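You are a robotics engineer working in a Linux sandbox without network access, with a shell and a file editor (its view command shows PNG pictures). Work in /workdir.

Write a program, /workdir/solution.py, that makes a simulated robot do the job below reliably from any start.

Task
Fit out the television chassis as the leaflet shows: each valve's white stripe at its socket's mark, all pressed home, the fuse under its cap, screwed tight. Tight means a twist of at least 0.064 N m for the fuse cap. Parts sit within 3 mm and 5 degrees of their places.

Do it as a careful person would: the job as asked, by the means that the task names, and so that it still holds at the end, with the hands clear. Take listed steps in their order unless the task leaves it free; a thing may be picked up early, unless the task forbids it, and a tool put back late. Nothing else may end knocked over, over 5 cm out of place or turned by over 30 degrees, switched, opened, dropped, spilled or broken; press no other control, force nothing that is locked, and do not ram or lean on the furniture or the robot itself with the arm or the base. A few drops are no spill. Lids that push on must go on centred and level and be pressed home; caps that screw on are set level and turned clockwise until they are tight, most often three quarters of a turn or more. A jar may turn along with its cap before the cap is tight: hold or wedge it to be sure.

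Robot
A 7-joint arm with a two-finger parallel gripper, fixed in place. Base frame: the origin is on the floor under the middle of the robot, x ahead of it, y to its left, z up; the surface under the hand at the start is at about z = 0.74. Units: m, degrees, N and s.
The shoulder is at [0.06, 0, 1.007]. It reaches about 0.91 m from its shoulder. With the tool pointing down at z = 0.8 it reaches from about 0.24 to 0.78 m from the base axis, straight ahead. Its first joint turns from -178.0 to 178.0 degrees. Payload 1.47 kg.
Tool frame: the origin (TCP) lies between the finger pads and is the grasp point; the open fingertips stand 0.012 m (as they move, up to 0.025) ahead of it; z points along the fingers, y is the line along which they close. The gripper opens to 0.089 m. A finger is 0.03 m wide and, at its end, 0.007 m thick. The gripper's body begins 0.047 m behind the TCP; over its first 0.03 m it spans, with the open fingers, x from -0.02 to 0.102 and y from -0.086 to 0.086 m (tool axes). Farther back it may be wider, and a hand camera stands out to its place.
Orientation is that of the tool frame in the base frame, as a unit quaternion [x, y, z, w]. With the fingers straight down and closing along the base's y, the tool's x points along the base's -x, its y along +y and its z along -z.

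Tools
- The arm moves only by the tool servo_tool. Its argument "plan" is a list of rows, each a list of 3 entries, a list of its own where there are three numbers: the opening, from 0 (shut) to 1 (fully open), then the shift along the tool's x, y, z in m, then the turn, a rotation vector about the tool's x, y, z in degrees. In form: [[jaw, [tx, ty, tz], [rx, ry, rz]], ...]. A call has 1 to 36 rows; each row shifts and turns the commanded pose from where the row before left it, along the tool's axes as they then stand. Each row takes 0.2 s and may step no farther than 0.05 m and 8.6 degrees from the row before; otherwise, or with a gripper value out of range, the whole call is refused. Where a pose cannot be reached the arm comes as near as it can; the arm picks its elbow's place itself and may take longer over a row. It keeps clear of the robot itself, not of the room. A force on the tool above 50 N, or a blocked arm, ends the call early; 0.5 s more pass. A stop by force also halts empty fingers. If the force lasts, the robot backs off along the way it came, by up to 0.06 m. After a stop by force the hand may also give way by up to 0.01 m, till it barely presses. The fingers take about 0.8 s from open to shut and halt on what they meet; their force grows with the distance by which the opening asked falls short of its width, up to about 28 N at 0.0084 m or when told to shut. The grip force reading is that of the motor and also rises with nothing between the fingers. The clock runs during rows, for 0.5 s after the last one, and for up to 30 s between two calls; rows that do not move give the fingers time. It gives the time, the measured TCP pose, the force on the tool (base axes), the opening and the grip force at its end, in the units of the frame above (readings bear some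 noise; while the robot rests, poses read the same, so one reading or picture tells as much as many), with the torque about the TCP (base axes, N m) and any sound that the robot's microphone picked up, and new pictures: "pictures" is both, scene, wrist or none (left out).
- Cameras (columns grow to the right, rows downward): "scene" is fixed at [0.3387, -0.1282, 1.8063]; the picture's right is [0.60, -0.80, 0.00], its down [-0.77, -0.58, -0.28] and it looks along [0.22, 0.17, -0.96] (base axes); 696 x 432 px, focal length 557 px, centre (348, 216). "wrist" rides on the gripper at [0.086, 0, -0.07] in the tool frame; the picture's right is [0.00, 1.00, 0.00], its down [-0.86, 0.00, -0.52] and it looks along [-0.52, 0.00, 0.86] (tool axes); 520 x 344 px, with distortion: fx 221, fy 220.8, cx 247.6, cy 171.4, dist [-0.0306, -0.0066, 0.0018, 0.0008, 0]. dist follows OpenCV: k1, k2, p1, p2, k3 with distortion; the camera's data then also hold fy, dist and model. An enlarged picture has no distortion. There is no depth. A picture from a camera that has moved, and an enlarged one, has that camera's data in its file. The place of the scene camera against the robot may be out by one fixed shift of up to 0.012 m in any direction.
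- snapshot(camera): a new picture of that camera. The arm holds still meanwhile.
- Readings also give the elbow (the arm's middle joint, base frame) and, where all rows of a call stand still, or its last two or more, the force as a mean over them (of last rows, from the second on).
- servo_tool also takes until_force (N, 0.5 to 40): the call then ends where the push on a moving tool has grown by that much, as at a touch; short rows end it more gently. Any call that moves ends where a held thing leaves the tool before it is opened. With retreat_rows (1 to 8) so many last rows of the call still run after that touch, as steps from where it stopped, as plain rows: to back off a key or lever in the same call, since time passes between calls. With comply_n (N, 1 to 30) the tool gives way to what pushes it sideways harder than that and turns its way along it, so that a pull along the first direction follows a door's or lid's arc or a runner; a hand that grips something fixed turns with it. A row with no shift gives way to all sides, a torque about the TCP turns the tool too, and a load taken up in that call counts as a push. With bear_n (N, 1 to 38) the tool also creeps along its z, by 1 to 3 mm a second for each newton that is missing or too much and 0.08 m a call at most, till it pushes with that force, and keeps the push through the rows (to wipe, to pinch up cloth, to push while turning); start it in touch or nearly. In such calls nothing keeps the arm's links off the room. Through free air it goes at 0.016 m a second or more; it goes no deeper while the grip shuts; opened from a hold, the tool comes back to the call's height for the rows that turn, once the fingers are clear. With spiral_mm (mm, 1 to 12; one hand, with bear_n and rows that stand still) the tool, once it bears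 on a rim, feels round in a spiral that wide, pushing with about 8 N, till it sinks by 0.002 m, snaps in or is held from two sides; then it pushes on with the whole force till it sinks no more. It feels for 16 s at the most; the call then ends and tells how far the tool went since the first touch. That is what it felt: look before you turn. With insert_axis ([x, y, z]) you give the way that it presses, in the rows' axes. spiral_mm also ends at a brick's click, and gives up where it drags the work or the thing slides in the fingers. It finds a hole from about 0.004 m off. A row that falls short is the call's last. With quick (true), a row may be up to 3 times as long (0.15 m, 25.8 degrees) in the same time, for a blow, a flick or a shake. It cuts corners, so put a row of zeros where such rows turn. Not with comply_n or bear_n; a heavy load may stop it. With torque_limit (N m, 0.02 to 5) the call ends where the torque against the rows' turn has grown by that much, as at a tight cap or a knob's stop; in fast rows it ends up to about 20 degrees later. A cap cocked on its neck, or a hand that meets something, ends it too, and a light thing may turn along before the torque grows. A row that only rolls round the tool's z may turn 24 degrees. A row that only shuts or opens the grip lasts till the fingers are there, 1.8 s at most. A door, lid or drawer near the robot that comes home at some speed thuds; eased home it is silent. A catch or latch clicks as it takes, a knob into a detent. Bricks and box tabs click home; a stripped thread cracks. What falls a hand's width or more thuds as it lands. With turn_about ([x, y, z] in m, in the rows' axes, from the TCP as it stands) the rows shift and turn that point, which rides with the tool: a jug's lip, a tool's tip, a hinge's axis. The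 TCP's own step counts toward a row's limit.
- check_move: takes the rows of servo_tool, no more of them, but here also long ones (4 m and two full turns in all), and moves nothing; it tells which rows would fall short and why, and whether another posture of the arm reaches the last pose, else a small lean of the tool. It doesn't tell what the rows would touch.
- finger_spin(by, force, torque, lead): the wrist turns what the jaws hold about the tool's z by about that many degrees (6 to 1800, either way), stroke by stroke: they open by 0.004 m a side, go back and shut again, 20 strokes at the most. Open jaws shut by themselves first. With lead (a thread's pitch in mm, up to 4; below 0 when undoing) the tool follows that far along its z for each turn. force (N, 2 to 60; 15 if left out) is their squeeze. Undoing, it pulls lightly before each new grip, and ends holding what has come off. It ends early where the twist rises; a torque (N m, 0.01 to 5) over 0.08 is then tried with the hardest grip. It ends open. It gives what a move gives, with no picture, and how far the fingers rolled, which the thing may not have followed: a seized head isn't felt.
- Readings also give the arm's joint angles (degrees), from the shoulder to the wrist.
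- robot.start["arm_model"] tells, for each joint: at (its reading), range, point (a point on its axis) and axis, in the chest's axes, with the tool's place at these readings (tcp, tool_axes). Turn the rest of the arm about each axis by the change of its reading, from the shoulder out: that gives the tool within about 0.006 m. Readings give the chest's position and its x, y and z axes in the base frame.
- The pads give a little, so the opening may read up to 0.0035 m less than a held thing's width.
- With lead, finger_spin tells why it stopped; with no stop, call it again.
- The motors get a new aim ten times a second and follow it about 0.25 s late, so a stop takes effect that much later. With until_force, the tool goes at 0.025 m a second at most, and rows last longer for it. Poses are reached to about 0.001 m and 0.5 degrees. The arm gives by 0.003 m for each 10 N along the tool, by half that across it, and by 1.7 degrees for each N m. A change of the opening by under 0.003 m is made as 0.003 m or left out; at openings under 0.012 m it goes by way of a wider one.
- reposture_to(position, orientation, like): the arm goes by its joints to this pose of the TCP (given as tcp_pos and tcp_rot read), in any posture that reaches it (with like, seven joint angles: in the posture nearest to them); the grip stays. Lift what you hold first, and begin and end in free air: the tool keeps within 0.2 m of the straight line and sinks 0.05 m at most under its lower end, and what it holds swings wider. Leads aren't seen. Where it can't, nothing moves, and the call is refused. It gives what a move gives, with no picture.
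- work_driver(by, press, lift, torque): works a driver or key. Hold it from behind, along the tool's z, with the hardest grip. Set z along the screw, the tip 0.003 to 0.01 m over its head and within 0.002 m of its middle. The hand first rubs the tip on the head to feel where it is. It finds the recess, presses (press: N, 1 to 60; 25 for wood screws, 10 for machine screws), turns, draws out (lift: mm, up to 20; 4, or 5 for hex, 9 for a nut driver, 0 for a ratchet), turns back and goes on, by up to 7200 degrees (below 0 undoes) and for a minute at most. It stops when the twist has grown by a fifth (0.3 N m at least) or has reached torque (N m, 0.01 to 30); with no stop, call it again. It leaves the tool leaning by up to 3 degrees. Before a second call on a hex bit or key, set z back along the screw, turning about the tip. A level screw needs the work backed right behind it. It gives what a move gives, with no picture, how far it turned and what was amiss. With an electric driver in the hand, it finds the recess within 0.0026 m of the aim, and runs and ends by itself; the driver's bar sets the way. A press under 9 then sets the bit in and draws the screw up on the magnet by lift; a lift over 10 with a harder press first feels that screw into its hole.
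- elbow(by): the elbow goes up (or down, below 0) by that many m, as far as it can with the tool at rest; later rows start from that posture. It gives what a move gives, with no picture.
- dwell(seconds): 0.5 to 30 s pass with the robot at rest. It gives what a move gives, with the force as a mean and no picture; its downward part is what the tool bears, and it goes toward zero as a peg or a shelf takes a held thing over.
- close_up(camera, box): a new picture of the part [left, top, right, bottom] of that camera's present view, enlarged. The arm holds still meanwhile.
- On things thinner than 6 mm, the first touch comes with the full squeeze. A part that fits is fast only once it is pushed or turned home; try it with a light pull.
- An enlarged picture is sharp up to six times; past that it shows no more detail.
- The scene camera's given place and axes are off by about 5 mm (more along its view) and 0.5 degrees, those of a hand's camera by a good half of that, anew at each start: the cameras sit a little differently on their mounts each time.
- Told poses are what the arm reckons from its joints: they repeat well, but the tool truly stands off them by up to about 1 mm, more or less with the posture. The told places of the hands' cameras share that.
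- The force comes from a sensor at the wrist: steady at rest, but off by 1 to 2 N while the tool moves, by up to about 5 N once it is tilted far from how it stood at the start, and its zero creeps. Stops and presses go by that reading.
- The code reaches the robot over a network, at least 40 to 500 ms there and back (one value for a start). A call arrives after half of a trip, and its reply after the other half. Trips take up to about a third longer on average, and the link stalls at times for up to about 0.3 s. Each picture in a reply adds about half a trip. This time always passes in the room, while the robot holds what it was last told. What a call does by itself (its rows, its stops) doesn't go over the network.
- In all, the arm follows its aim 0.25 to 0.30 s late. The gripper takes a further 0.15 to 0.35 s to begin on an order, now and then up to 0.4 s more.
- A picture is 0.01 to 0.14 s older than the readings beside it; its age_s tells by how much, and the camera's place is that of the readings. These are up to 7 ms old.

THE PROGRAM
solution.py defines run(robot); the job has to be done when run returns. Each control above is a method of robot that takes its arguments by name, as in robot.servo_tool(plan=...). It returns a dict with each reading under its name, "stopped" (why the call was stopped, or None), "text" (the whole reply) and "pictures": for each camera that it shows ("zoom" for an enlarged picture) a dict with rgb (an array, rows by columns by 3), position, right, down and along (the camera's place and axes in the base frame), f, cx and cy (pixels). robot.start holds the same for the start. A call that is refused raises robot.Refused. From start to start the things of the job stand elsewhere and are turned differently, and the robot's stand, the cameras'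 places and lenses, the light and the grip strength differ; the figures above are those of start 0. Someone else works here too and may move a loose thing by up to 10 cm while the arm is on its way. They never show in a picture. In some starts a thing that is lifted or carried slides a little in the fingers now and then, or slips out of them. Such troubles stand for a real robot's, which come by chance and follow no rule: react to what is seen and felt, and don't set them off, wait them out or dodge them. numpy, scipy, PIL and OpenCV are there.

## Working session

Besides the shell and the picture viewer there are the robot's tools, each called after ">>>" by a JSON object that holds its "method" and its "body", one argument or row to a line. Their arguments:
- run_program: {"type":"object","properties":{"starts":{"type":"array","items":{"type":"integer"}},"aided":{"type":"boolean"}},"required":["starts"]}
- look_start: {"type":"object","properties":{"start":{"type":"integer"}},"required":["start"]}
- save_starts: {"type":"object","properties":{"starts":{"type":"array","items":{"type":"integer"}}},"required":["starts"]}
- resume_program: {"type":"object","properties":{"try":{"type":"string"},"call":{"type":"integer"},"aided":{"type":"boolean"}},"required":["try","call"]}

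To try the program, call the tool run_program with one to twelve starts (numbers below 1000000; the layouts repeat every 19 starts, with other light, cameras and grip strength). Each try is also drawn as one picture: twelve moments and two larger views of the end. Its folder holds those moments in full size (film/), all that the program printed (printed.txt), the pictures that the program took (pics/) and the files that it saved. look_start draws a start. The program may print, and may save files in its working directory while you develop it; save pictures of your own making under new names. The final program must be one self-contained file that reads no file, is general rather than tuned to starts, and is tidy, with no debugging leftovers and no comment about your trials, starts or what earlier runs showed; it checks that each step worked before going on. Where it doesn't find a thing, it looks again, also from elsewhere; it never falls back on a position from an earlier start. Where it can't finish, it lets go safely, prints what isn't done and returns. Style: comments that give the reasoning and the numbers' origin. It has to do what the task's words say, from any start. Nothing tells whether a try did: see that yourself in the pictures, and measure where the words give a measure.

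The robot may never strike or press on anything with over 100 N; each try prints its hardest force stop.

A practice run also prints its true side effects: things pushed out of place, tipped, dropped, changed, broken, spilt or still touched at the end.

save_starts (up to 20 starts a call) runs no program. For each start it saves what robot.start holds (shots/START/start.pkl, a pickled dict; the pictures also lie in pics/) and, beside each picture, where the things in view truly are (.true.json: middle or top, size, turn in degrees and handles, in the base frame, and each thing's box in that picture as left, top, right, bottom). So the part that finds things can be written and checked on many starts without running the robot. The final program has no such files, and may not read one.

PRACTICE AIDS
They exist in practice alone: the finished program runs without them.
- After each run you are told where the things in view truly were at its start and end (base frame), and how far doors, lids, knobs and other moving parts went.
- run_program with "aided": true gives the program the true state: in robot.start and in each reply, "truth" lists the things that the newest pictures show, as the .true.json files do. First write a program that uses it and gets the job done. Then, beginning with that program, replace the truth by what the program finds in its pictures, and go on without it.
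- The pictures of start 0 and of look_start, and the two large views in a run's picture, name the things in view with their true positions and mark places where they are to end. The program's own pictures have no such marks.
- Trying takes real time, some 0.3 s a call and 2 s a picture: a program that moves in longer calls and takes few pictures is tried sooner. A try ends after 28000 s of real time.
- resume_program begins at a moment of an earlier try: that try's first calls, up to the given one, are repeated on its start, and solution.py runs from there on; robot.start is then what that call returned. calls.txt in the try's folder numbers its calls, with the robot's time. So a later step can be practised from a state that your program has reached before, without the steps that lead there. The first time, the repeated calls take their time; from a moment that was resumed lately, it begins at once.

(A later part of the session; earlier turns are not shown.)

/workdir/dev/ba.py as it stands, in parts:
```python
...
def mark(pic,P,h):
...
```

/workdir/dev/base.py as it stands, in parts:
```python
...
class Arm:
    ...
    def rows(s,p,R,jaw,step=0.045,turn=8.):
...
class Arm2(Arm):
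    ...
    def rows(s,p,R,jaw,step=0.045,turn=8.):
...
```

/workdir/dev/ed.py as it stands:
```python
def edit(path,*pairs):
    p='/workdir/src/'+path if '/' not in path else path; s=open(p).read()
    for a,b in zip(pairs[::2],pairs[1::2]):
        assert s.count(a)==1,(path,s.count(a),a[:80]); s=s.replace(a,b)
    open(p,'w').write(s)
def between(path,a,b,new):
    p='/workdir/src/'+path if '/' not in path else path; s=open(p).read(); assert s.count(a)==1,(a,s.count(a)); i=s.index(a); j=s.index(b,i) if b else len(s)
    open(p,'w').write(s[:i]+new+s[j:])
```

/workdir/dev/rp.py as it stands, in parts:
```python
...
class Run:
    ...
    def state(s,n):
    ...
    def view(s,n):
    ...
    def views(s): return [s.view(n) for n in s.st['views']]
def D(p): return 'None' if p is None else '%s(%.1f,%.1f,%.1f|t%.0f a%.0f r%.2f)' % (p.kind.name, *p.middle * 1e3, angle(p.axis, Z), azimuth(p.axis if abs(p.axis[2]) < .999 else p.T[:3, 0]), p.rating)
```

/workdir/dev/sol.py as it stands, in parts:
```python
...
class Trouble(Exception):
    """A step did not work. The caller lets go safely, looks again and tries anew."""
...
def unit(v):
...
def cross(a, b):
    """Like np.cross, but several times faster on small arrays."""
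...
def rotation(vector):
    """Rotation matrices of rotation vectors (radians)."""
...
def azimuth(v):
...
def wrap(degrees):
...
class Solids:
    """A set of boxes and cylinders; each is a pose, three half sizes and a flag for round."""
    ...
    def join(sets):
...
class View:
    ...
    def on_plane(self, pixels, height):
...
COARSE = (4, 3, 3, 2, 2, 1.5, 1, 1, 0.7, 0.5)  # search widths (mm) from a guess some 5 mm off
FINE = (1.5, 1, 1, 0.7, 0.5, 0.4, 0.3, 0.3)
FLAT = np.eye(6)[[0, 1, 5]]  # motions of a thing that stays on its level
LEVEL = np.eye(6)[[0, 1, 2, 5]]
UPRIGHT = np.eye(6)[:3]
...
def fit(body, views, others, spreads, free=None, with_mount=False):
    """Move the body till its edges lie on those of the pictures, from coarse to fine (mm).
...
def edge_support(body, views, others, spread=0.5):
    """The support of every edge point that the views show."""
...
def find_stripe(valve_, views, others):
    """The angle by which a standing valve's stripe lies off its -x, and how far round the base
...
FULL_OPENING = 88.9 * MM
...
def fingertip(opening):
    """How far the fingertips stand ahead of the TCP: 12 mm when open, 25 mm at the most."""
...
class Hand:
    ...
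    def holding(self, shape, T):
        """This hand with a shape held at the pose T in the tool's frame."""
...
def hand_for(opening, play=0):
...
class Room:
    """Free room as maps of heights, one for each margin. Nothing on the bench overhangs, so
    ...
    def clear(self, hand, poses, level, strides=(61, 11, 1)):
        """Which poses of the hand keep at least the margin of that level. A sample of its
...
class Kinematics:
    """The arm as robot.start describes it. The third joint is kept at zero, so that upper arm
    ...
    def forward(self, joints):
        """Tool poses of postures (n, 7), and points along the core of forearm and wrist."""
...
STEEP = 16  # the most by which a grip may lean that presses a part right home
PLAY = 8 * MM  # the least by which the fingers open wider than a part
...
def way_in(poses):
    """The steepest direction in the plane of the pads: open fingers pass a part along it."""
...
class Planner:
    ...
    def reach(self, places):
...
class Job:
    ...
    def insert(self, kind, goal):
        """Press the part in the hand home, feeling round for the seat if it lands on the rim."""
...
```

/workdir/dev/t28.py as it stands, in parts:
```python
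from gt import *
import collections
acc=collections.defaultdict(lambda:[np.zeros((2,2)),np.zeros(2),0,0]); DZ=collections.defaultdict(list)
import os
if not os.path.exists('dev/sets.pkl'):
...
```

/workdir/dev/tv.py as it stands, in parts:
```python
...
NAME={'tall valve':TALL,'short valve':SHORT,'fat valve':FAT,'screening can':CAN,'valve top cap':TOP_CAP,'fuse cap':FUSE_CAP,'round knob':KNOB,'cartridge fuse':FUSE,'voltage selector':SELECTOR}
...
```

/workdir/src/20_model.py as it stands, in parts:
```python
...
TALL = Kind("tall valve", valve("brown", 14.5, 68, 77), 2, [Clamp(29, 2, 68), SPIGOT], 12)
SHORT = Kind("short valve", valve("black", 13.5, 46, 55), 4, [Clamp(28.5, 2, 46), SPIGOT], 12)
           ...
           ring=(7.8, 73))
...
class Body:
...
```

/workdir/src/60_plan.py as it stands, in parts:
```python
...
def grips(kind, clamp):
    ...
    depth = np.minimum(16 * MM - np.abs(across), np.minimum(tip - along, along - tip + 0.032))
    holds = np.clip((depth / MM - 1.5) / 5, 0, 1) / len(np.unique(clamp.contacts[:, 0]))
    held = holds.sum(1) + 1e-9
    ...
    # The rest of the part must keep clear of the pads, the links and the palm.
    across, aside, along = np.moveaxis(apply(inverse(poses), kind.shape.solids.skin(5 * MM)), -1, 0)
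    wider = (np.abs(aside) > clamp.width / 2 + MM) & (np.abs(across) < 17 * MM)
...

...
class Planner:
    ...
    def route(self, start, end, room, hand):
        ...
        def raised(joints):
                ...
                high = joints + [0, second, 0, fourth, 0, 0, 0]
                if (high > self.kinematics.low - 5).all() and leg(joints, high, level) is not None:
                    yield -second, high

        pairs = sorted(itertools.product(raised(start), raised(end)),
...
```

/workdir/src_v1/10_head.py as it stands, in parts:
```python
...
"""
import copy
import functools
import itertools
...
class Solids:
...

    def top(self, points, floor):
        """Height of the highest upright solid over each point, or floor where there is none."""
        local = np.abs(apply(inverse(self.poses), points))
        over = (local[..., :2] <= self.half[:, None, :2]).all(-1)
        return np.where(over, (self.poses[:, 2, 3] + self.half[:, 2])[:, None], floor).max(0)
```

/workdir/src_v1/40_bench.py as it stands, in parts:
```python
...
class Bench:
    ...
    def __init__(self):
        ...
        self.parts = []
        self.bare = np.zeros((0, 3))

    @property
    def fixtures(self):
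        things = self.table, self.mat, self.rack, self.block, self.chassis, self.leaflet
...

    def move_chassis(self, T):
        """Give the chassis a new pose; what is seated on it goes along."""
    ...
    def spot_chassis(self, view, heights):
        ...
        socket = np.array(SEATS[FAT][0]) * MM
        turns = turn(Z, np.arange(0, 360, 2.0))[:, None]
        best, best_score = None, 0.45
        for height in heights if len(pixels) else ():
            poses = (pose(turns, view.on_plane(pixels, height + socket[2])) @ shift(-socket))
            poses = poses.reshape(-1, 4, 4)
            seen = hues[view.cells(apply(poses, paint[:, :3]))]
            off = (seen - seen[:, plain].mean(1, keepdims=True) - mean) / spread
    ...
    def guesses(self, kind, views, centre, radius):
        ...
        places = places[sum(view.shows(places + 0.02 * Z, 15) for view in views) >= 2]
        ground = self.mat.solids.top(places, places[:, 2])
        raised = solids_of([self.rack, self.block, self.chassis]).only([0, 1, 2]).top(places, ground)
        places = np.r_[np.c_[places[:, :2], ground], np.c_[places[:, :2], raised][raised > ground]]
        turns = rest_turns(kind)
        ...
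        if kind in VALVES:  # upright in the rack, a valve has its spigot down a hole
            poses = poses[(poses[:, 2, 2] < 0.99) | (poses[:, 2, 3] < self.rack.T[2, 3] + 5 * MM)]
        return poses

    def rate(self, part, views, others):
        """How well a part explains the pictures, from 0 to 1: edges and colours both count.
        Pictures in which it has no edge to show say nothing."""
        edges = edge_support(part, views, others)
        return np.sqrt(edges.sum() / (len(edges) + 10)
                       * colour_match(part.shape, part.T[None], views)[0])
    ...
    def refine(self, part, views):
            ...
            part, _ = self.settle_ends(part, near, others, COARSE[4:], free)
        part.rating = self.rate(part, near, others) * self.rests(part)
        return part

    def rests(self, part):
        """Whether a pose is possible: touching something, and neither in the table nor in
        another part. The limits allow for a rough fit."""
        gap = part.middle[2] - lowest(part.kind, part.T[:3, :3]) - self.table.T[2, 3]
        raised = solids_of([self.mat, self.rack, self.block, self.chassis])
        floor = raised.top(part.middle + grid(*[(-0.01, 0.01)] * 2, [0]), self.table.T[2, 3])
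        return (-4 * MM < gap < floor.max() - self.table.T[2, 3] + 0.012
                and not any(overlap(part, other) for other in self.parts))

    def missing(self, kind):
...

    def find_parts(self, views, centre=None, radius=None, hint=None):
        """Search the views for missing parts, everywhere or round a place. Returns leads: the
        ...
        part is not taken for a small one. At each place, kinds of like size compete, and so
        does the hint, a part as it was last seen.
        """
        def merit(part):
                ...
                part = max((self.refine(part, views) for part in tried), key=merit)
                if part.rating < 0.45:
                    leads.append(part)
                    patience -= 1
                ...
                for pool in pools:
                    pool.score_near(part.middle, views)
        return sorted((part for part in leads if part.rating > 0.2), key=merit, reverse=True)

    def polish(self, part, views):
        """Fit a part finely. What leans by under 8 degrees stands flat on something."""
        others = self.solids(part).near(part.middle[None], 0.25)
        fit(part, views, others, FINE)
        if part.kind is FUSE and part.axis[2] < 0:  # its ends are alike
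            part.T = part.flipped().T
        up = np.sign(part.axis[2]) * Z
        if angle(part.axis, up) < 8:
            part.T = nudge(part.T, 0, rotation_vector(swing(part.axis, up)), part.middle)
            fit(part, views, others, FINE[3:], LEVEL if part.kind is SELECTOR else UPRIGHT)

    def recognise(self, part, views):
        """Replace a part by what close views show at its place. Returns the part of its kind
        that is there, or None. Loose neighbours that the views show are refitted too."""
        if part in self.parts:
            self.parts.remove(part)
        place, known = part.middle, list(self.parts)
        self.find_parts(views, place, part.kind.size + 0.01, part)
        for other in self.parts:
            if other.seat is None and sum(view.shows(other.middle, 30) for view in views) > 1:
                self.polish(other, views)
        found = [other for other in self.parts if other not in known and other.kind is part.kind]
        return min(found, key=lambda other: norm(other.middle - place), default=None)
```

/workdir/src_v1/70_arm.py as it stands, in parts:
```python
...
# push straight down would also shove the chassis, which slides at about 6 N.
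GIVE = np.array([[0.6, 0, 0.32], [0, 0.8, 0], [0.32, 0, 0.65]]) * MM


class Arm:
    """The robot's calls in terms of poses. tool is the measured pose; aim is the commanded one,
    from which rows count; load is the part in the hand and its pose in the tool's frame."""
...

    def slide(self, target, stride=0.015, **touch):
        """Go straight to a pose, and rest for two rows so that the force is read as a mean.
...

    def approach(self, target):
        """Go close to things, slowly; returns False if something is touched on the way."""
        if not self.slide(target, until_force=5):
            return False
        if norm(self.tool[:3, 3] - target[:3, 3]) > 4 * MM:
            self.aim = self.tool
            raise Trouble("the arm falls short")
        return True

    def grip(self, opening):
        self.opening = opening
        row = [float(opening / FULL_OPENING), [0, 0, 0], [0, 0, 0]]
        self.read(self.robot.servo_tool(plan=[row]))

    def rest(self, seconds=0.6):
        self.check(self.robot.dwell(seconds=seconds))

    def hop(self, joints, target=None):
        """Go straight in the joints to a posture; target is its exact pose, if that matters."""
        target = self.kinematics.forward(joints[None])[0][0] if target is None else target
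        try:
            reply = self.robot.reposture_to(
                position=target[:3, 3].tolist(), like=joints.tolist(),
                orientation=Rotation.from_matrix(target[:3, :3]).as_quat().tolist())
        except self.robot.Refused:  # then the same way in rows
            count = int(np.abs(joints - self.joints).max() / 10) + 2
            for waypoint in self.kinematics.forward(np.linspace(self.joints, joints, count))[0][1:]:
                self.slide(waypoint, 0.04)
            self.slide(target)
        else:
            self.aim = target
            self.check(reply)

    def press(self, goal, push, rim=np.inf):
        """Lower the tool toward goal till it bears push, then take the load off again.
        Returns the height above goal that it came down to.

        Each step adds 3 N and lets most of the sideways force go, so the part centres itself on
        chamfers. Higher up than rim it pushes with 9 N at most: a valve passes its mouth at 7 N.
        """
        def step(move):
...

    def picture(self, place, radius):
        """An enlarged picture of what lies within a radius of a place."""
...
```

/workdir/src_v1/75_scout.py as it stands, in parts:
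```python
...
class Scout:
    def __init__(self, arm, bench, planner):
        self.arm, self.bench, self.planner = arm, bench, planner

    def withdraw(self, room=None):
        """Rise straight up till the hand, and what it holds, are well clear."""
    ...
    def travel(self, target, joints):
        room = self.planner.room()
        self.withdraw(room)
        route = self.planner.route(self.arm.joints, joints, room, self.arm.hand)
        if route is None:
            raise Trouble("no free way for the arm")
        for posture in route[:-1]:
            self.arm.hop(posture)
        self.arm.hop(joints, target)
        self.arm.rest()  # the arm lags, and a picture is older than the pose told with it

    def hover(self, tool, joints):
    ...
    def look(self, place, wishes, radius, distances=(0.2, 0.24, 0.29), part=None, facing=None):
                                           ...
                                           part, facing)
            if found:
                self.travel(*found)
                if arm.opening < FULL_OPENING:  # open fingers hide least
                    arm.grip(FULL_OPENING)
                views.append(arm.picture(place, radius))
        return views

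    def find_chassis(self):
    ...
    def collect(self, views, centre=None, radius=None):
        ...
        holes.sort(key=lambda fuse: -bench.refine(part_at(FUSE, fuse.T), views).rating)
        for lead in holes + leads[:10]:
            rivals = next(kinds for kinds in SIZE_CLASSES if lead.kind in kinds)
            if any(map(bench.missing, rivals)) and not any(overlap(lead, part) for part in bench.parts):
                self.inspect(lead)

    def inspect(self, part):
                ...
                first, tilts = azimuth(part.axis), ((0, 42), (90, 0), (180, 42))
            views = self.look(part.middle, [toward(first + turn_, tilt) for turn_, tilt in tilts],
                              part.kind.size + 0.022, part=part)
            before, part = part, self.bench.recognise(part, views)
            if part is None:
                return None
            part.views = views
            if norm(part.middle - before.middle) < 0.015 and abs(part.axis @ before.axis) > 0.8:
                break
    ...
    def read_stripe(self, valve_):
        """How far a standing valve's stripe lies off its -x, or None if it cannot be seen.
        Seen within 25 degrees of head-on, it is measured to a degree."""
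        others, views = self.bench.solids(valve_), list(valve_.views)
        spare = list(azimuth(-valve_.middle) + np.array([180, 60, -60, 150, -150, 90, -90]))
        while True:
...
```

```bash
cd /workdir; cat > /tmp/e1.py <<'EOF'
import sys; sys.path.insert(0,'dev')
from ed import *
edit('10_head.py',
'''import copy
import functools''','''import collections
import copy
import functools''',
'''    def top(self, points, floor):
        """Height of the highest upright solid over each point, or floor where there is none."""
        local = np.abs(apply(inverse(self.poses), points))
        over = (local[..., :2] <= self.half[:, None, :2]).all(-1)
''','''    def top(self, points, floor, inset=0.0):
        """Height of the highest upright solid over each point, or floor where there is none."""
        local = np.abs(apply(inverse(self.poses), points))
        over = (local[..., :2] <= self.half[:, None, :2] - inset).all(-1)
''')
edit('40_bench.py',
'''        self.bare = np.zeros((0, 3))

''','''        self.bare = np.zeros((0, 3))
        self.doubted = []  # places where a part was seen but could not be had

''',
'''    def move_chassis(self, T):''','''    def seat_under(self, part):
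        """The number of the seat in or on which a part stands, or None."""
        for number in range(part.kind.count):
            off = part.T[:3, 3] - self.seat_pose(part.kind, number)[:3, 3]
            if norm(off[:2]) < 6 * MM and -5 * MM < off[2] < part.kind.mouth + 5 * MM:
                return number if angle(part.axis, Z) < 20 else None
        return None

    def floor(self, points, inset=0.0):
        """The height of what a thing would rest on at these points; holes go down to the mat."""
        holes = np.r_[apply(self.rack.T, RACK_HOLES * MM), apply(self.block.T, FUSE_HOLES * MM)]
        low = self.mat.solids.top(points, self.table.T[2, 3], inset)
        high = solids_of([self.rack, self.block, self.chassis]).only([0, 1, 2]).top(points, low, inset)
        return np.where(norm((points[:, None] - holes)[..., :2]).min(1) < 0.012, low, high)

    def move_chassis(self, T):''',
'''        for height in heights if len(pixels) else ():
            poses = (pose(turns, view.on_plane(pixels, height + socket[2])) @ shift(-socket))
            poses = poses.reshape(-1, 4, 4)
''','''        for height, pixel in itertools.product(heights, pixels):
            poses = pose(turns, view.on_plane(pixel[None], height + socket[2])) @ shift(-socket)
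''',
'''        turns = turn(Z, np.arange(0, 360, 2.0))[:, None]
''','''        turns = turn(Z, np.arange(0, 360, 2.0))
''',
'''        ground = self.mat.solids.top(places, places[:, 2])
        raised = solids_of([self.rack, self.block, self.chassis]).only([0, 1, 2]).top(places, ground)
''','''        ground = self.mat.solids.top(places, places[:, 2])
        raised = solids_of([self.rack, self.block, self.chassis]).only([0, 1, 2]).top(places, ground)
''',
'''            poses = poses[(poses[:, 2, 2] < 0.99) | (poses[:, 2, 3] < self.rack.T[2, 3] + 5 * MM)]
        return poses
''','''            poses = poses[(poses[:, 2, 2] < 0.99) | (poses[:, 2, 3] < self.rack.T[2, 3] + 5 * MM)]
        if centre is not None:  # a part that was lost on its way in may stand in its seat
            taken = [part.seat for part in self.parts if part.kind is kind]
            for seat in (self.seat_pose(kind, k) for k in range(kind.count) if k not in taken):
                if norm((seat[:3, 3] - centre)[:2]) < radius:
                    poses = np.r_[poses, shift(np.outer([0, 0.7], kind.mouth * Z)) @ seat]
        return poses
''',
'''        part.rating = self.rate(part, near, others) * self.rests(part)
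''','''        doubts = sum(norm(place - part.middle) < 0.015 for place in self.doubted)
        part.rating = self.rate(part, near, others) * self.rests(part) * 0.85 ** doubts
''',
'''        """Whether a pose is possible: touching something, and neither in the table nor in
        another part. The limits allow for a rough fit."""
        gap = part.middle[2] - lowest(part.kind, part.T[:3, :3]) - self.table.T[2, 3]
        raised = solids_of([self.mat, self.rack, self.block, self.chassis])
        floor = raised.top(part.middle + grid(*[(-0.01, 0.01)] * 2, [0]), self.table.T[2, 3])
        return (-4 * MM < gap < floor.max() - self.table.T[2, 3] + 0.012
                and not any(overlap(part, other) for other in self.parts))
''','''        """Whether a pose is possible: in a free seat, or else touching something, and neither
        in the table nor in another part. The limits allow for a rough fit."""
        clashes = [other.kind for other in self.parts if overlap(part, other)]
        if self.seat_under(part) is not None:
            return part.kind not in clashes
        bottom = part.middle[2] - lowest(part.kind, part.T[:3, :3])
        raised = solids_of([self.mat, self.rack, self.block, self.chassis])
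        floor = raised.top(part.middle + grid(*[(-0.01, 0.01)] * 2, [0]), self.table.T[2, 3])
        return self.table.T[2, 3] - 4 * MM < bottom < floor.max() + 0.012 and not clashes
''',
'''        does the hint, a part as it was last seen.
        """''','''        does the hint, a part as it was last seen; smaller kinds than its own are left out.
        Any bright edge looks like a fuse from afar, so without a hint it is only a lead.
        """''',
'''                if part.rating < 0.45:
''','''                if part.rating < 0.45 or part.kind is FUSE and not hint:
''',
'''                    pool.score_near(part.middle, views)
''','''                    pool.score_near(part.middle, views)
            if hint and hint.kind in kinds:
                break
''')
between('40_bench.py','    def polish(self, part, views):','    def recognise(','''    def polish(self, part, views):
        """Fit a part finely. Pictures tell heights and small tilts worst, so what nearly stands
        or lies flat is taken to do so, and what nearly touches the ground is put on it."""
        def align(axis, direction):
            part.T = nudge(part.T, 0, rotation_vector(swing(axis, direction)), part.middle)

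        kind, others = part.kind, self.solids(part).near(part.middle[None], 0.25)
        fit(part, views, others, FINE)
        if kind is FUSE and part.axis[2] < 0:  # its ends are alike
            part.T = part.flipped().T
        if abs(part.axis[2]) < 2.5 * MM / kind.size:
            align(part.axis, part.axis * [1, 1, 0])
        for axis in part.T[:3, :3].T[2 * (kind is not SELECTOR):]:
            if abs(axis[2]) > np.cos(np.radians(8)):
                align(axis, axis[2] * Z)
        fit(part, views, others, FINE[3:], LEVEL)
        skin = part.solids.skin(4 * MM)
        gap = (skin[:, 2] - self.floor(skin, 3 * MM)).min()
        if abs(gap) < 5 * MM and self.seat_under(part) is None:
            part.T = shift(-gap * Z) @ part.T
            fit(part, views, others, FINE[1:], FLAT)

''')
edit('60_plan.py',
'''    holds = np.clip((depth / MM - 1.5) / 5, 0, 1)''','''    holds = np.clip((depth / MM - 1) / 5.5, 0, 1)''',
'''kind.shape.solids.skin(5 * MM)), -1, 0)''','''kind.shape.solids.skin(8 * MM)), -1, 0)''',
'''                if (high > self.kinematics.low - 5).all() and leg(joints, high, level) is not None:
                    yield -second, high
''','''                within = np.clip(high, self.kinematics.low, self.kinematics.high) == high
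                if within[high != joints].all() and leg(joints, high, level) is not None:
                    yield -second, high
''')
EOF
python3 /tmp/e1.py; ./build.sh; cat > dev/t50.py <<'EOF'
# errors of recognise against the truth, on recorded close views
import sys; sys.path.insert(0,'dev')
from rp import *
for run in sys.argv[1:]:
    try: R=Run(run)
    except Exception as e: print(run,e); continue
    for n,st in enumerate(R.S):
        if st['tag']!='recognise' or not st['truth']: continue
        b,part=R.state(n); views=R.views()
        if len(views)<2: continue
        t=time.time(); p=b.recognise(part,views)
        if p is None: print(run,n,'None',D(part)); continue
        c=[x for x in views[-1].truth if NAME.get(x['name']) is p.kind]
        if not c: print(run,n,'no truth',D(p)); continue
        x=min(c,key=lambda x:norm(p.middle-x['centre']))
        print(run,n,D(p),(np.array(x['centre'])-p.middle)*1e3,x['tilt'],'%.1fs'%(time.time()-t),flush=True)
EOF
ls runs | tr '\n' ' '; grep -n NAME dev/tv.py | head -2
```

```text
002_start1 003_start1 004_start1 005_start1 006_start1 007_start0 007_start3 008_start12 008_start14 008_start2 008_start7 008_start8 008_start9 009_start1 010_start1 011_start1 012_start0 012_start17 013_start1 014_start1 014_start16 015_start12 015_start7 016_start1 016_start12 016_start4 016_start5 016_start6 016_start7 017_start1 017_start20 018_start10 018_start11 018_start13 018_start15 018_start18 018_start21 018_start22 018_start23 018_start27 018_start33 018_start35 018_start36 6:NAME={'tall valve':TALL,'short valve':SHORT,'fat valve':FAT,'screening can':CAN,'valve top cap':TOP_CAP,'fuse cap':FUSE_CAP,'round knob':KNOB,'cartridge fuse':FUSE,'voltage selector':SELECTOR}
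```

```bash
cd /workdir; (timeout 500 python3 dev/t50.py 016_1 016_4 > /tmp/a.txt 2>&1 &  timeout 500 python3 dev/t50.py 018_10 018_18 > /tmp/b.txt 2>&1; wait); cat /tmp/a.txt /tmp/b.txt | cut -c1-130 | head -130
```

```text
016_1 1 fuse cap(469.8,-321.4,751.3|t90 a-96 r0.66) [ 0.2   0.35 -0.3 ] 89 0.3s
016_1 2 screening can(511.4,-319.3,763.5|t97 a-47 r0.73) [ 0.62 -0.69 -0.47] 96 0.5s
016_1 3 knob(633.2,-308.4,750.0|t0 a0 r0.70) [ 0.78  0.39 -0.96] 0 0.3s
016_1 4 fuse(686.6,-260.4,764.5|t0 a4 r0.50) [ 0.43  0.45 -0.46] 0 0.2s
016_1 5 screening can(596.3,-194.9,767.1|t90 a171 r0.79) [ 0.75 -0.13 -0.12] 90 0.5s
016_1 6 top cap(704.5,-181.3,756.5|t0 a-65 r0.69) [ 0.48  0.25 -0.46] 0 0.3s
016_1 7 screening can(682.6,-104.9,785.0|t0 a13 r0.69) [ 0.39  0.87 -0.96] 0 0.4s
016_1 8 screening can(682.6,-104.9,785.0|t0 a1 r0.68) [ 0.4   0.94 -0.96] 0 0.4s
016_1 9 screening can(631.4,-137.3,785.0|t0 a-14 r0.68) [ 0.61  0.31 -0.96] 0 0.4s
016_1 10 knob(513.5,-135.1,758.0|t0 a-8 r0.76) [ 0.49  0.09 -0.96] 0 0.3s
016_1 11 voltage selector(450.3,-121.2,753.9|t100 a115 r0.70) [ 0.7   0.2  -0.88] 99 0.3s
016_1 12 short valve(623.3,309.6,784.0|t0 a5 r0.57) [ 0.69  0.38 -0.96] 0 0.3s
016_1 13 short valve(495.3,309.3,784.0|t0 a-7 r0.61) [ 0.71  0.66 -0.96] 0 0.4s
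016_1 14 tall valve(559.4,309.5,795.0|t0 a-3 r0.61) [ 0.61  0.48 -0.96] 0 0.4s
016_1 15 short valve(559.5,379.7,784.0|t0 a7 r0.59) [ 0.53  0.32 -0.96] 0 0.3s
016_1 16 short valve(495.3,379.4,784.0|t0 a9 r0.62) [ 0.69  0.58 -0.96] 0 0.4s
016_1 17 tall valve(593.4,435.6,793.0|t0 a-7 r0.63) [ 0.6   0.41 -0.96] 0 0.4s
016_1 18 fat valve(664.5,461.4,759.4|t90 a-1 r0.63) [ 0.46  0.56 -0.44] 90 0.5s
016_1 19 tall valve(559.3,309.5,795.0|t0 a-37 r0.58) [ 0.66  0.54 -0.96] 0 0.4s
016_1 26 tall valve(560.3,308.8,795.0|t0 a6 r0.63) [ 0.74  0.22 -0.96] 0 0.4s
016_1 34 tall valve(593.5,435.4,793.0|t0 a-4 r0.62) [ 0.48  0.55 -0.96] 0 0.3s
016_1 42 fat valve(664.1,461.5,759.4|t90 a-1 r0.62) [ 0.9   0.49 -0.39] 90 0.5s
016_1 47 fat valve(338.6,327.6,759.4|t90 a90 r0.68) [ 0.38  1.42 -1.43] 90 0.4s
016_1 52 fat valve(559.0,309.1,799.5|t0 a13 r0.57) [ 0.02  0.94 -0.46] 0 0.5s
016_1 60 top cap(704.2,-181.2,756.5|t0 a-55 r0.69) [ 0.77  0.21 -0.46] 0 0.3s
016_1 68 short valve(495.2,309.5,784.0|t0 a3 r0.63) [ 0.76  0.48 -0.96] 0 0.3s
016_1 75 short valve(495.2,309.6,784.0|t0 a-45 r0.61) [ 0.83  0.37 -0.96] 0 0.3s
016_1 84 short valve(563.1,-67.5,819.2|t0 a13 r0.54) [ 0.93  0.47 -0.16] 1 0.3s
016_1 92 short valve(495.1,379.4,784.0|t0 a-40 r0.64) [ 0.93  0.6  -0.96] 0 0.3s
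016_1 100 short valve(559.1,379.4,784.0|t0 a66 r0.61) [ 0.87  0.61 -0.96] 0 0.3s
016_1 108 short valve(623.1,309.4,784.0|t0 a2 r0.58) [ 0.93  0.62 -0.96] 0 0.3s
016_1 116 screening can(630.9,-137.4,785.0|t0 a-13 r0.70) [ 1.12  0.37 -0.96] 0 0.5s
016_1 124 screening can(682.1,-105.0,785.0|t0 a-3 r0.70) [ 0.91  0.   -0.96] 0 0.4s
016_1 132 screening can(595.8,-195.0,767.1|t90 a171 r0.80) [ 1.23 -0.04 -0.13] 90 0.4s
016_1 137 screening can(329.9,-332.2,777.0|t0 a-18 r0.50) [ 0.07  0.23 -0.96] 0 0.2s
016_1 145 screening can(512.1,-319.4,763.5|t97 a-46 r0.73) [ 0.87 -0.65 -0.46] 96 0.5s
016_1 150 screening can(330.3,-332.1,777.0|t0 a-19 r0.51) [-0.25  0.14 -0.96] 0 0.2s
016_1 158 voltage selector(445.4,-121.4,751.4|t90 a109 r0.73) [0.63 0.35 0.65] 96 0.3s
016_1 163 voltage selector(527.3,388.7,769.5|t90 a150 r0.72) [ 0.66  0.3  -1.46] 90 0.3s
016_1 167 voltage selector(527.3,388.8,769.5|t90 a150 r0.70) [ 0.67  0.24 -1.46] 90 0.3s
016_1 175 fuse(686.2,-260.5,764.5|t0 a5 r0.50) [ 0.77  0.48 -0.46] 0 0.2s
016_1 183 fuse cap(469.7,-321.2,751.3|t90 a-96 r0.68) [ 0.35  0.25 -0.32] 89 0.3s
016_1 187 fuse cap(471.1,-320.5,751.3|t90 a-95 r0.70) [-0.08 -0.48 -0.31] 89 0.3s
016_1 191 fuse cap(469.2,-319.6,751.4|t90 a-96 r0.67) [ 0.82 -0.36 -0.35] 89 0.3s
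016_1 197 fuse cap(468.3,-319.3,751.3|t90 a-95 r0.68) [ 0.72  0.27 -0.34] 89 0.3s
016_1 204 None fuse cap(362.2,-303.2,784.3|t5 a-15 r0.00)
016_1 206 fuse cap(297.6,-324.3,751.3|t90 a8 r0.71) [ 0.4   0.31 -0.28] 89 0.3s
016_1 208 fuse cap(297.6,-324.3,751.3|t90 a8 r0.70) [ 0.45  0.33 -0.34] 89 0.2s
016_1 214 fuse cap(359.6,-294.4,751.5|t0 a-72 r0.60) [ 0.36  0.43 -0.46] 0 0.2s
016_1 222 knob(512.9,-135.5,758.0|t0 a9 r0.80) [ 1.12  0.46 -0.96] 0 0.3s
016_1 230 knob(633.6,-308.3,750.0|t0 a26 r0.73) [ 0.39  0.32 -0.96] 0 0.3s
```

```bash
cd /workdir; cat > /tmp/e2.py <<'EOF'
import sys; sys.path.insert(0,'dev')
from ed import *
edit('40_bench.py','''        if abs(part.axis[2]) < 2.5 * MM / kind.size:''','''        if abs(part.axis[2]) < 1.5 * MM / kind.size:''')
between('70_arm.py','class Arm:','    def slide(self','''# A part in the hand, its pose in the tool's frame, and its width between the pads.
Load = collections.namedtuple("Load", "part T width")


class Arm:
    """The robot's calls in terms of poses. tool is the measured pose; aim is the commanded one,
    from which rows count; snapped tells whether a push fit was last heard to go in or out."""

    def __init__(self, robot, optics):
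        self.robot, self.optics = robot, optics
        self.opening, self.load, self.snapped = FULL_OPENING, None, False
        self.read(robot.start)
        self.aim = self.tool
        self.kinematics = Kinematics(robot.start, self.tool)
        wrist = robot.start["pictures"]["wrist"]
        axes = np.transpose([wrist["right"], wrist["down"], wrist["along"]])
        self.camera = inverse(self.tool) @ pose(axes, wrist["position"])
        self.f, self.centre = wrist["f"], np.array([wrist["cx"], wrist["cy"]])
        self.size = np.array(np.shape(wrist["rgb"])[1::-1])

    @property
    def hand(self):
        if self.load:
            return hand_for(self.load.width).holding(self.load.part.shape, self.load.T)
        return hand_for(self.opening)

    @property
    def held(self):
        """The part in the hand, where it now should be."""
        return part_at(self.load.part.kind, self.tool @ self.load.T)

    def read(self, reply):
        self.tool = pose(Rotation.from_quat(reply["tcp_rot"]).as_matrix(), reply["tcp_pos"])
        self.joints, self.width = np.array(reply["joint angles"]), reply["grip_width"]
        self.force = np.array(reply.get("mean force", reply["wrist_force"]))
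        heard = reply.get("heard") or ""
        if "snap" in heard or "pop" in heard:
            self.snapped = heard.rfind("snap") > heard.rfind("pop")

    def holds(self, width):
        """The pads give by up to 3.5 mm; any other width means that something else is held."""
        return -4 * MM < self.width - width < 2.5 * MM

    def check(self, reply, may_touch=False):
        """Take in a reply; True if the call ran to its end."""
        self.read(reply)
        if reply["stopped"]:
            self.aim = self.tool
        if self.load and self.width < self.load.width - 4 * MM:
            raise Trouble(f"the {self.load.part.kind.name} has left the fingers")
        if reply["stopped"] and not (may_touch and "force" in reply["stopped"]):
            raise Trouble(reply["stopped"])
        return not reply["stopped"]

''')
between('70_arm.py','    def approach(self','    def picture(self','''    def approach(self, target):
        """Go close to things, slowly. Returns how far short of the target something was
        touched, or 0."""
        free = self.slide(target, until_force=5)
        short = norm(self.tool[:3, 3] - target[:3, 3])
        if free and short > 4 * MM:
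            self.aim = self.tool
            raise Trouble("the arm falls short")
        return 0 if free else short

    def grip(self, opening):
        self.opening = opening
        row = [float(opening / FULL_OPENING), [0, 0, 0], [0, 0, 0]]
        self.read(self.robot.servo_tool(plan=[row]))

    def rest(self, seconds=0.6):
        self.check(self.robot.dwell(seconds=seconds))

    def hop(self, joints, target=None, splits=3):
        """Go straight in the joints to a posture; target is its exact pose, if that matters.
        A way that is refused is gone in halves, and a short piece of it in rows."""
        target = self.kinematics.forward(joints[None])[0][0] if target is None else target
        try:
            reply = self.robot.reposture_to(
                position=target[:3, 3].tolist(), like=joints.tolist(),
                orientation=Rotation.from_matrix(target[:3, :3]).as_quat().tolist())
        except self.robot.Refused:
            if splits and np.abs(joints - self.joints).max() > 15:
                self.hop((self.joints + joints) / 2, None, splits - 1)
                self.hop(joints, target, splits - 1)
            else:
                self.slide(target)
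        else:
            self.aim = target
            self.check(reply)

    def spin(self, degrees):
        """Turn the cap in the hand along its thread, whose pitch is 2 mm. Returns whether it
        came tight. Tight is 0.064 N m; half as much again allows for the wrist's noise."""
        reply = self.robot.finger_spin(by=degrees, force=25, lead=2 * int(np.sign(degrees)),
                                       torque=0.1 if degrees > 0 else 0.5)
        self.read(reply)
        self.aim = self.tool
        return "twist" in (reply["stopped"] or "")

    def press(self, goal, push, rim=np.inf):
        """Lower the tool toward goal till it bears push or a snap is heard, then take the load
        off again. Returns the height above goal that it came down to.

        Each step adds 3 N and lets most of the sideways force go, so the part centres itself on
        chamfers. Higher up than rim it pushes gently.
        """
        def step(move):
            upright = rotation(0.7 * rotation_vector(goal[:3, :3] @ self.tool[:3, :3].T))
            self.slide(pose(upright @ self.aim[:3, :3], self.aim[:3, 3] + move))
            return self.force - zero

        outward = turn(Z, azimuth(goal[:3, 3] - self.kinematics.shoulder))
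        give, zero, load = outward @ GIVE @ outward.T, self.force, np.zeros(3)
        self.snapped = False
        for _ in range(50):
            height = self.tool[2, 3] - goal[2, 3]
            if (load[2] > (push if height < rim else min(push, GENTLE)) or self.snapped
                    or height < -6 * MM):
                break
            if load[2] > 1:
                load = step(give @ (load * [0.8, 0.8, 0] - min(3, push) * Z))
            else:
                load = step(give @ (load * [0.7, 0.7, 0]) - 1.4 * MM * Z)
        for _ in range(4):
            if load[2] > 2.5:
                self.aim = pose(goal[:3, :3], self.aim[:3, 3])
                load = step(give @ (0.8 * load))
        return height

''')
edit('70_arm.py','''[0.32, 0, 0.65]]) * MM
''','''[0.32, 0, 0.65]]) * MM
# Pushes (N): to feel the ground, to enter a seat (a valve passes its mouth at 7), and the most
# that a push fit may need.
LIGHT, GENTLE, FIRM = 1.5, 9, 32
''')
edit('75_scout.py',
'''        self.arm, self.bench, self.planner = arm, bench, planner
''','''        self.arm, self.bench, self.planner = arm, bench, planner
        self.views = []  # of the part that was last inspected
''',
'''        room = self.planner.room()
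        self.withdraw(room)
        route = self.planner.route(self.arm.joints, joints, room, self.arm.hand)
        if route is None:
            raise Trouble("no free way for the arm")
        for posture in route[:-1]:
            self.arm.hop(posture)
        self.arm.hop(joints, target)
        self.arm.rest()  # the arm lags, and a picture is older than the pose told with it
''','''        arm, room = self.arm, self.planner.room()
        self.withdraw(room)
        for rises in range(3):
            route = self.planner.route(arm.joints, joints, room, arm.hand)
            if route:
                break
            if rises == 2:
                raise Trouble("no free way for the arm")
            arm.slide(shift(0.04 * Z) @ arm.aim)
            arm.aim = arm.tool
        for posture in route[:-1]:
            arm.hop(posture)
        arm.hop(joints, target)
        arm.rest()  # the arm lags, and a picture is older than the pose told with it
''',
'''            if found:
                self.travel(*found)
                if arm.opening < FULL_OPENING:  # open fingers hide least
                    arm.grip(FULL_OPENING)
                views.append(arm.picture(place, radius))
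        return views
''','''            if not found:
                continue
            try:
                self.travel(*found)
            except Trouble:
                continue  # the other views have to do
            if arm.opening < FULL_OPENING:  # open fingers hide least
                arm.grip(FULL_OPENING)
            views.append(arm.picture(place, radius))
        return views
''',
'''        for lead in holes + leads[:10]:
            rivals = next(kinds for kinds in SIZE_CLASSES if lead.kind in kinds)
            if any(map(bench.missing, rivals)) and not any(overlap(lead, part) for part in bench.parts):
                self.inspect(lead)
''','''        for lead in itertools.islice(filter(bench.might_be_new, holes + leads), 12):
            self.inspect(lead)
''',
'''            views = self.look(part.middle, [toward(first + turn_, tilt) for turn_, tilt in tilts],
                              part.kind.size + 0.022, part=part)
            before, part = part, self.bench.recognise(part, views)
            if part is None:
                return None
            part.views = views
''','''            self.views = self.look(part.middle, [toward(first + side, tilt) for side, tilt in tilts],
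                                   part.kind.size + 0.022, part=part)
            if len(self.views) < 2:
                return part if part in self.bench.parts else None
            before, part = part, self.bench.recognise(part, self.views)
            if part is None:
                return None
''',
'''        """How far a standing valve's stripe lies off its -x, or None if it cannot be seen.
        Seen within 25 degrees of head-on, it is measured to a degree."""
        others, views = self.bench.solids(valve_), list(valve_.views)
''','''        """How far the stripe of a standing valve, just inspected, lies off its -x; None if it
        cannot be seen. Seen within 25 degrees of head-on, it is measured to a degree."""
        others, views = self.bench.solids(valve_), list(self.views)
''')
edit('40_bench.py','''    def find_parts(self''','''    def might_be_new(self, lead):
        rivals = next(kinds for kinds in SIZE_CLASSES if lead.kind in kinds)
        return any(map(self.missing, rivals)) and not any(overlap(lead, part) for part in self.parts)

    def find_parts(self''')
EOF
python3 /tmp/e2.py
cat > src/80_job.py <<'EOF'


# ---------------------------------------------------------------------------------------------
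# The job
# ---------------------------------------------------------------------------------------------

ORDER = TALL, FAT, TOP_CAP, SHORT, CAN, SELECTOR, FUSE, FUSE_CAP, KNOB  # as on the leaflet
# Where to try if a part lands on its seat's rim: along the pads, and across them, where they
# have centred it. Chamfers catch it from 1.1 mm off or more.
RIM_SEARCH = sorted(grid(range(-3, 4), range(-2, 3)) * 1.4 * MM, key=lambda at: norm(at * [2, 3]))[:23]


class Job:
    def __init__(self, robot):
        self.bench = Bench()
        self.arm = Arm(robot, self.bench.optics)
        self.planner = Planner(self.bench, self.arm.kinematics)
        self.scout = Scout(self.arm, self.bench, self.planner)
        self.taken_from = None  # tool pose and posture in which the part in the hand was gripped
        self.last_place = {}  # for each kind, where one was last handled or missed

    def loose(self, kind):
        return [part for part in self.bench.parts if part.kind is kind and part.seat is None]

    def undone(self):
        done = [(part.kind, part.seat) for part in self.bench.parts]
        return [(kind, seat) for kind in ORDER for seat in range(kind.count)
                if (kind, seat) not in done]

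    def open_round(self, part, width, tool):
        """Open the fingers as wide as the room round a grip allows."""
        room = self.planner.room(part)
        plays = (play for play in (18 * MM, 12 * MM)
                 if room.clear(hand_for(width, play), tool[None], Room.SNUG)[0])
        self.arm.grip(min(width + next(plays, PLAY), FULL_OPENING))

    def pick(self, move):
        """Take a part. A last picture from just above shows whether it is still there."""
        arm, bench, part, name = self.arm, self.bench, move.part, move.part.kind.name
        self.scout.withdraw()
        self.open_round(part, move.width, part.T @ move.grip)
        self.scout.hover(part.T @ move.grip, move.pick_joints)
        views, others = [arm.picture(part.middle, part.kind.size + 0.012)], bench.solids(part)
        seen = fit(part_at(part.kind, part.T), views, others, FINE, UPRIGHT[:2])
        edges = edge_support(seen, views, others)
        if len(edges) > 20:
            if edges.mean() < 0.3 or norm(seen.middle - part.middle) > 3 * MM:
                raise Trouble(f"the {name} is not where it was")
            part.T = seen.T
        short = arm.approach(part.T @ move.grip)
        if short > 2.5 * MM:
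            raise Trouble(f"the fingers met something on the way to the {name}")
        if short:  # the fingertips have grazed the ground
            arm.slide(shift(0.5 * MM * Z) @ arm.tool)
        tool = arm.tool
        arm.grip(0)
        if not arm.holds(move.width):
            if arm.width < 2 * MM:
                bench.doubted.append(part.middle)
            self.open_round(part, move.width, tool)
            raise Trouble(f"the fingers did not close on the {name}")
        bench.parts.remove(part)
        risen = shift((tool - part.T @ move.grip)[:3, 3] * bool(short))
        arm.load = Load(part, inverse(risen @ part.T @ move.grip) @ part.T, move.width)
        self.taken_from = tool, move.pick_joints
        if part.kind is FUSE_CAP and bench.seat_under(part) is not None:
            arm.spin(-1440)
            arm.grip(0)
            arm.load = arm.load._replace(T=inverse(move.grip))
        arm.slide(shift(0.015 * way_in(tool)) @ arm.aim, 0.005)

    def has_slid(self):
        """Look at the part in the hand, and note its new pose if it has slid between the pads.
        One picture tells that only to 2 mm, and only along a given line: the way its weight
        pulls now, or did when it was lifted."""
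        def support(part):
            return edge_support(part, views, nothing).mean()

        arm, expected, nothing = self.arm, self.arm.held, solids_of([])
        views = [arm.picture(expected.middle, expected.kind.size + 0.012)]
        if len(edge_support(expected, views, nothing)) < 20:
            return False
        axes, lifted = arm.tool[:3, :3], self.taken_from[0]
        ups = way_in(arm.tool), axes @ (way_in(lifted) @ lifted[:3, :3])
        seen = max((fit(part_at(expected.kind, shift(-slide * MM * up) @ expected.T),
                        views, nothing, FINE, [np.r_[up, 0, 0, 0]])
                    for up in ups for slide in (0, 3, 6, 9)), key=support)
        between_pads = np.r_[np.c_[axes.T[::2], np.zeros((2, 3))], [np.r_[0, 0, 0, axes[:, 1]]]]
        if support(fit(part_at(seen.kind, seen.T), views, nothing, FINE, between_pads)) < 0.3:
            raise Trouble(f"the {seen.kind.name} has swung round in the fingers")
        if support(seen) < support(expected) + 0.08 or norm(seen.middle - expected.middle) < 3 * MM:
            return False
        arm.load = arm.load._replace(T=inverse(arm.tool) @ seen.T)
        return True

    def locate_chassis(self, views):
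        """Follow the chassis if it has been shifted."""
        bench = self.bench
        others = Solids.join([bench.solids(bench.chassis),
                              solids_of([self.arm.held] if self.arm.load else [])])
        seen = max((fit(Body(CHASSIS, bench.chassis.T), views, others, spreads, FLAT)
                    for spreads in (FINE, COARSE + FINE)),
                   key=lambda body: edge_support(body, views, others).mean())
        edges = edge_support(seen, views, others)
        if len(edges) > 60 and edges.mean() > 0.35:
            bench.move_chassis(seen.T)

    def bring(self, move):
        """Carry the part in the hand to just above its target; returns the tool's pose there."""
        arm, bench, kind = self.arm, self.bench, move.part.kind
        target, rise = move.target, move.aim.slack + 3 * MM
        self.scout.hover(shift(move.aim.slack * Z) @ target @ move.grip, move.place_joints)
        self.has_slid()
        if move.aim.seat is not None:
            on_chassis = inverse(bench.chassis.T) @ target
            self.locate_chassis([arm.picture(target[:3, 3], 0.08)])
            target, rise = bench.chassis.T @ on_chassis, kind.mouth + 3 * MM
        for _ in range(3):
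            goal = target @ inverse(arm.load.T)
            short = arm.approach(shift(rise * Z) @ goal)
            if short:
                arm.slide(shift(3 * MM * Z) @ arm.aim)
            if not self.has_slid():
                if short < 5 * MM:
                    return goal
                break
        raise Trouble(f"the {kind.name} does not come down freely")

    def insert(self, kind, goal):
        """Press the part in the hand into its seat, feeling round if it lands on the rim. There
        the pads give by up to 2 mm under a gentle push. A part that is held aslant would swing
        under a firm one, so it is only set in."""
        arm = self.arm
        push = (FIRM if angle(goal[:3, 2], -Z) < STEEP + 1 else GENTLE) if kind.snaps else 3
        rim = kind.mouth - (3.3 if kind.snaps else 2.2) * MM
        across = unit(goal[:3, 1] * [1, 1, 0])
        for offset in RIM_SEARCH @ np.array([cross(across, Z), across]):
            arm.slide(shift(offset + (kind.mouth + 1.5 * MM) * Z) @ goal)
            try:
                if arm.press(shift(offset) @ goal, push, rim) < rim:
                    return
            except Trouble:
                if arm.snapped:  # the jolt of the snap has stopped the arm
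                    return
                raise
            arm.slide(shift(2 * MM * Z) @ arm.aim)
        raise Trouble(f"the {kind.name} does not find its seat")

    def release(self, T):
        """Let go of the part in the hand, which is then taken to be at the pose T."""
        (part, _, width), self.arm.load = self.arm.load, None
        part.T = T
        self.open_round(part, width, self.arm.tool)
        self.bench.parts.append(part)
        self.last_place[part.kind] = part.middle

    def push_down(self, part, seat):
        """Press a part that has not snapped in home with the shut fingertips."""
        arm, kind = self.arm, part.kind
        tips = pose(turn(Z, np.arange(0, 360, 15)) @ turn(X, 180), (kind.top + fingertip(0)) * Z)
        tips = self.bench.seat_pose(kind, seat) @ tips
        joints, costs = self.planner.rate(tips, np.zeros(len(tips)), self.planner.room(part),
                                          hand_for(0), np.inf)
        if costs.min() == np.inf:
            raise Trouble(f"no way to press on the {kind.name}")
        goal = tips[costs.argmin()]
        above = shift((part.T[2, 3] - self.bench.seat_pose(kind, seat)[2, 3] + 5 * MM) * Z) @ goal
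        arm.grip(0)
        self.scout.hover(above, joints[costs.argmin()])
        if arm.approach(above):
            arm.slide(shift(3 * MM * Z) @ arm.aim)
        arm.press(goal, FIRM if kind.snaps else 3)

    def seat_error(self, part, seat):
        """Look at a part in its seat. Returns how far it is off sideways and upward, its tilt,
        and the angle between a valve's stripe and the mark."""
        bench, kind = self.bench, part.kind
        front = azimuth(-bench.chassis.T[:3, 0])
        views = self.scout.look(part.middle, [toward(front + side, 48) for side in (0, 65, -65)],
                                kind.size + 0.03, part=part)
        self.locate_chassis(views)
        others, home = bench.solids(part), bench.seat_pose(kind, seat)
        free = UPRIGHT if kind.small else None  # small parts show no tilt of a few degrees
        seen = max((fit(part_at(kind, shift(rise * kind.mouth * Z) @ home), views, others,
                        COARSE[4:], free) for rise in (0, 0.4, 0.8)),
                   key=lambda one: edge_support(one, views, others).mean())
        if edge_support(seen, views, others).mean() < 0.3:
            raise Trouble(f"the {kind.name} is not in its seat")
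        part.T, off, turned = seen.T, seen.middle - part_at(kind, home).middle, 0
        if kind in VALVES:
            stripe = find_stripe(part, views, others)
            turned = stripe[0] + azimuth(part.T[:3, 0]) - azimuth(home[:3, 0]) if stripe else 180
        return norm(off[:2]), off[2], angle(seen.axis, Z), abs(wrap(turned))

    def confirm(self, part, seat):
        """Count a part as seated if it is within the 3 mm and 5 degrees asked, with something to
        spare, and a push fit has snapped in or has twice borne the firmest push."""
        kind = part.kind
        for pushes in range(3):
            aside, high, tilt, turned = self.seat_error(part, seat)
            fast = self.arm.snapped or not kind.snaps
            if aside > (3 if fast else 4) * MM or tilt > (4 if fast else 8) or turned > 4:
                break
            if high < (3 if fast else 1.5 * (pushes == 2) - 1e3 * (pushes < 2)) * MM:
                part.seat, part.T = seat, self.bench.seat_pose(kind, seat)
                return
            if pushes == 2 or kind is FUSE_CAP:
                break
            self.push_down(part, seat)
        raise Trouble(f"the {kind.name} is not right in its seat")

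    def carry_out(self, move):
        arm, part, seat = self.arm, move.part, move.aim.seat
        self.pick(move)
        goal = self.bring(move)
        T = goal @ arm.load.T
        if seat is None:
            arm.press(goal, LIGHT)
            return self.release(T)
        self.insert(part.kind, goal)
        tight = part.kind is not FUSE_CAP or any(arm.spin(360) for _ in range(8))
        self.release(T)
        if not tight:
            raise Trouble("the fuse cap does not tighten")
        self.confirm(part, seat)

    def recover(self):
        """After a trouble: put back what is still in the hand."""
        arm = self.arm
        arm.read(arm.robot.dwell(seconds=1))
        arm.aim = arm.tool
        if arm.load and arm.width < arm.load.width - 4 * MM and arm.width < 3 * MM:
            self.last_place[arm.load.part.kind], arm.load = arm.held.middle, None
        if arm.load:
            arm.load = arm.load._replace(width=round(min(arm.load.width, arm.width + 2 * MM), 3))
            tool, joints = self.taken_from
            try:
                self.scout.hover(tool, joints)
                if not arm.approach(shift(0.012 * Z) @ tool):
                    arm.press(tool, LIGHT)
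            except Trouble:
                pass  # it has touched down early, or has gone; either way it is let go here
            self.release(arm.held.T)

    def examine(self, part):
        """The part as a fresh look shows it, a standing valve with its stripe at its -x."""
        self.last_place[part.kind] = part.middle
        found = self.scout.inspect(part)
        if found is None:
            self.scout.search_round(part.middle)
            raise Trouble(f"the {part.kind.name} has gone")
        found.keyed = False
        if found.kind in VALVES and found.axis[2] > 0.999:
            stripe = self.scout.read_stripe(found)
            found.keyed = stripe is not None
            found.T = found.T @ pose(turn(Z, stripe or 0), 0 * Z)
        return found

    def next_move(self, kind, seat):
        """The next move toward filling a seat: of a part of that kind if any can be gripped,
        else of a neighbour that is in the way. What stands in a seat comes first, then what
        stands or lies near."""
        bench, planner = self.bench, self.planner
        parts = sorted(self.loose(kind), key=lambda part: (
            bench.seat_under(part) is None, planner.reach(part.middle) - part.axis[2]))
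        for k, part in enumerate(parts):
            parts[k] = part = self.examine(part)
            move = planner.next_move(part, seat)
            if move.cost < np.inf:
                return move
        for part in parts:
            near = sorted((other for other in bench.parts if other.seat is None),
                          key=lambda other: norm(other.middle - part.middle))
            for other in near[1:4]:
                if (planner.next_move(part, seat, [other]).cost < np.inf
                        and planner.next_move(other).cost < np.inf):
                    move = planner.next_move(self.examine(other))
                    if move.cost < np.inf:
                        return move
        bench.doubted += [part.middle for part in parts]
        raise Trouble(f"no way to grip a {kind.name}")

    def fill(self, kind, seat):
        """Fill one seat; False if that does not succeed."""
        for _ in range(16):
            try:
                if not self.loose(kind):
                    self.scout.search(kind, self.last_place.get(kind))
                if not self.loose(kind):
                    return False
                move = self.next_move(kind, seat)
                self.planner.spent += [move.part.T @ move.grip, move.target @ move.grip]
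                self.carry_out(move)
            except Trouble:
                self.recover()
            if (kind, seat) not in self.undone():
                self.planner.spent = []
                return True
        return False

    def run(self):
        try:
            self.scout.survey()
            while self.undone() and self.fill(*self.undone()[0]):
                pass
            self.scout.look(self.bench.chassis.middle, [toward(180, 30)], 0.16, (0.4, 0.45))
        except Trouble as trouble:
            print(trouble)
        for kind in dict.fromkeys(kind for kind, _ in self.undone()):
            print(f"not done: {kind.name}")


def run(robot):
    Job(robot).run()
EOF
```

```text
(no output)
```

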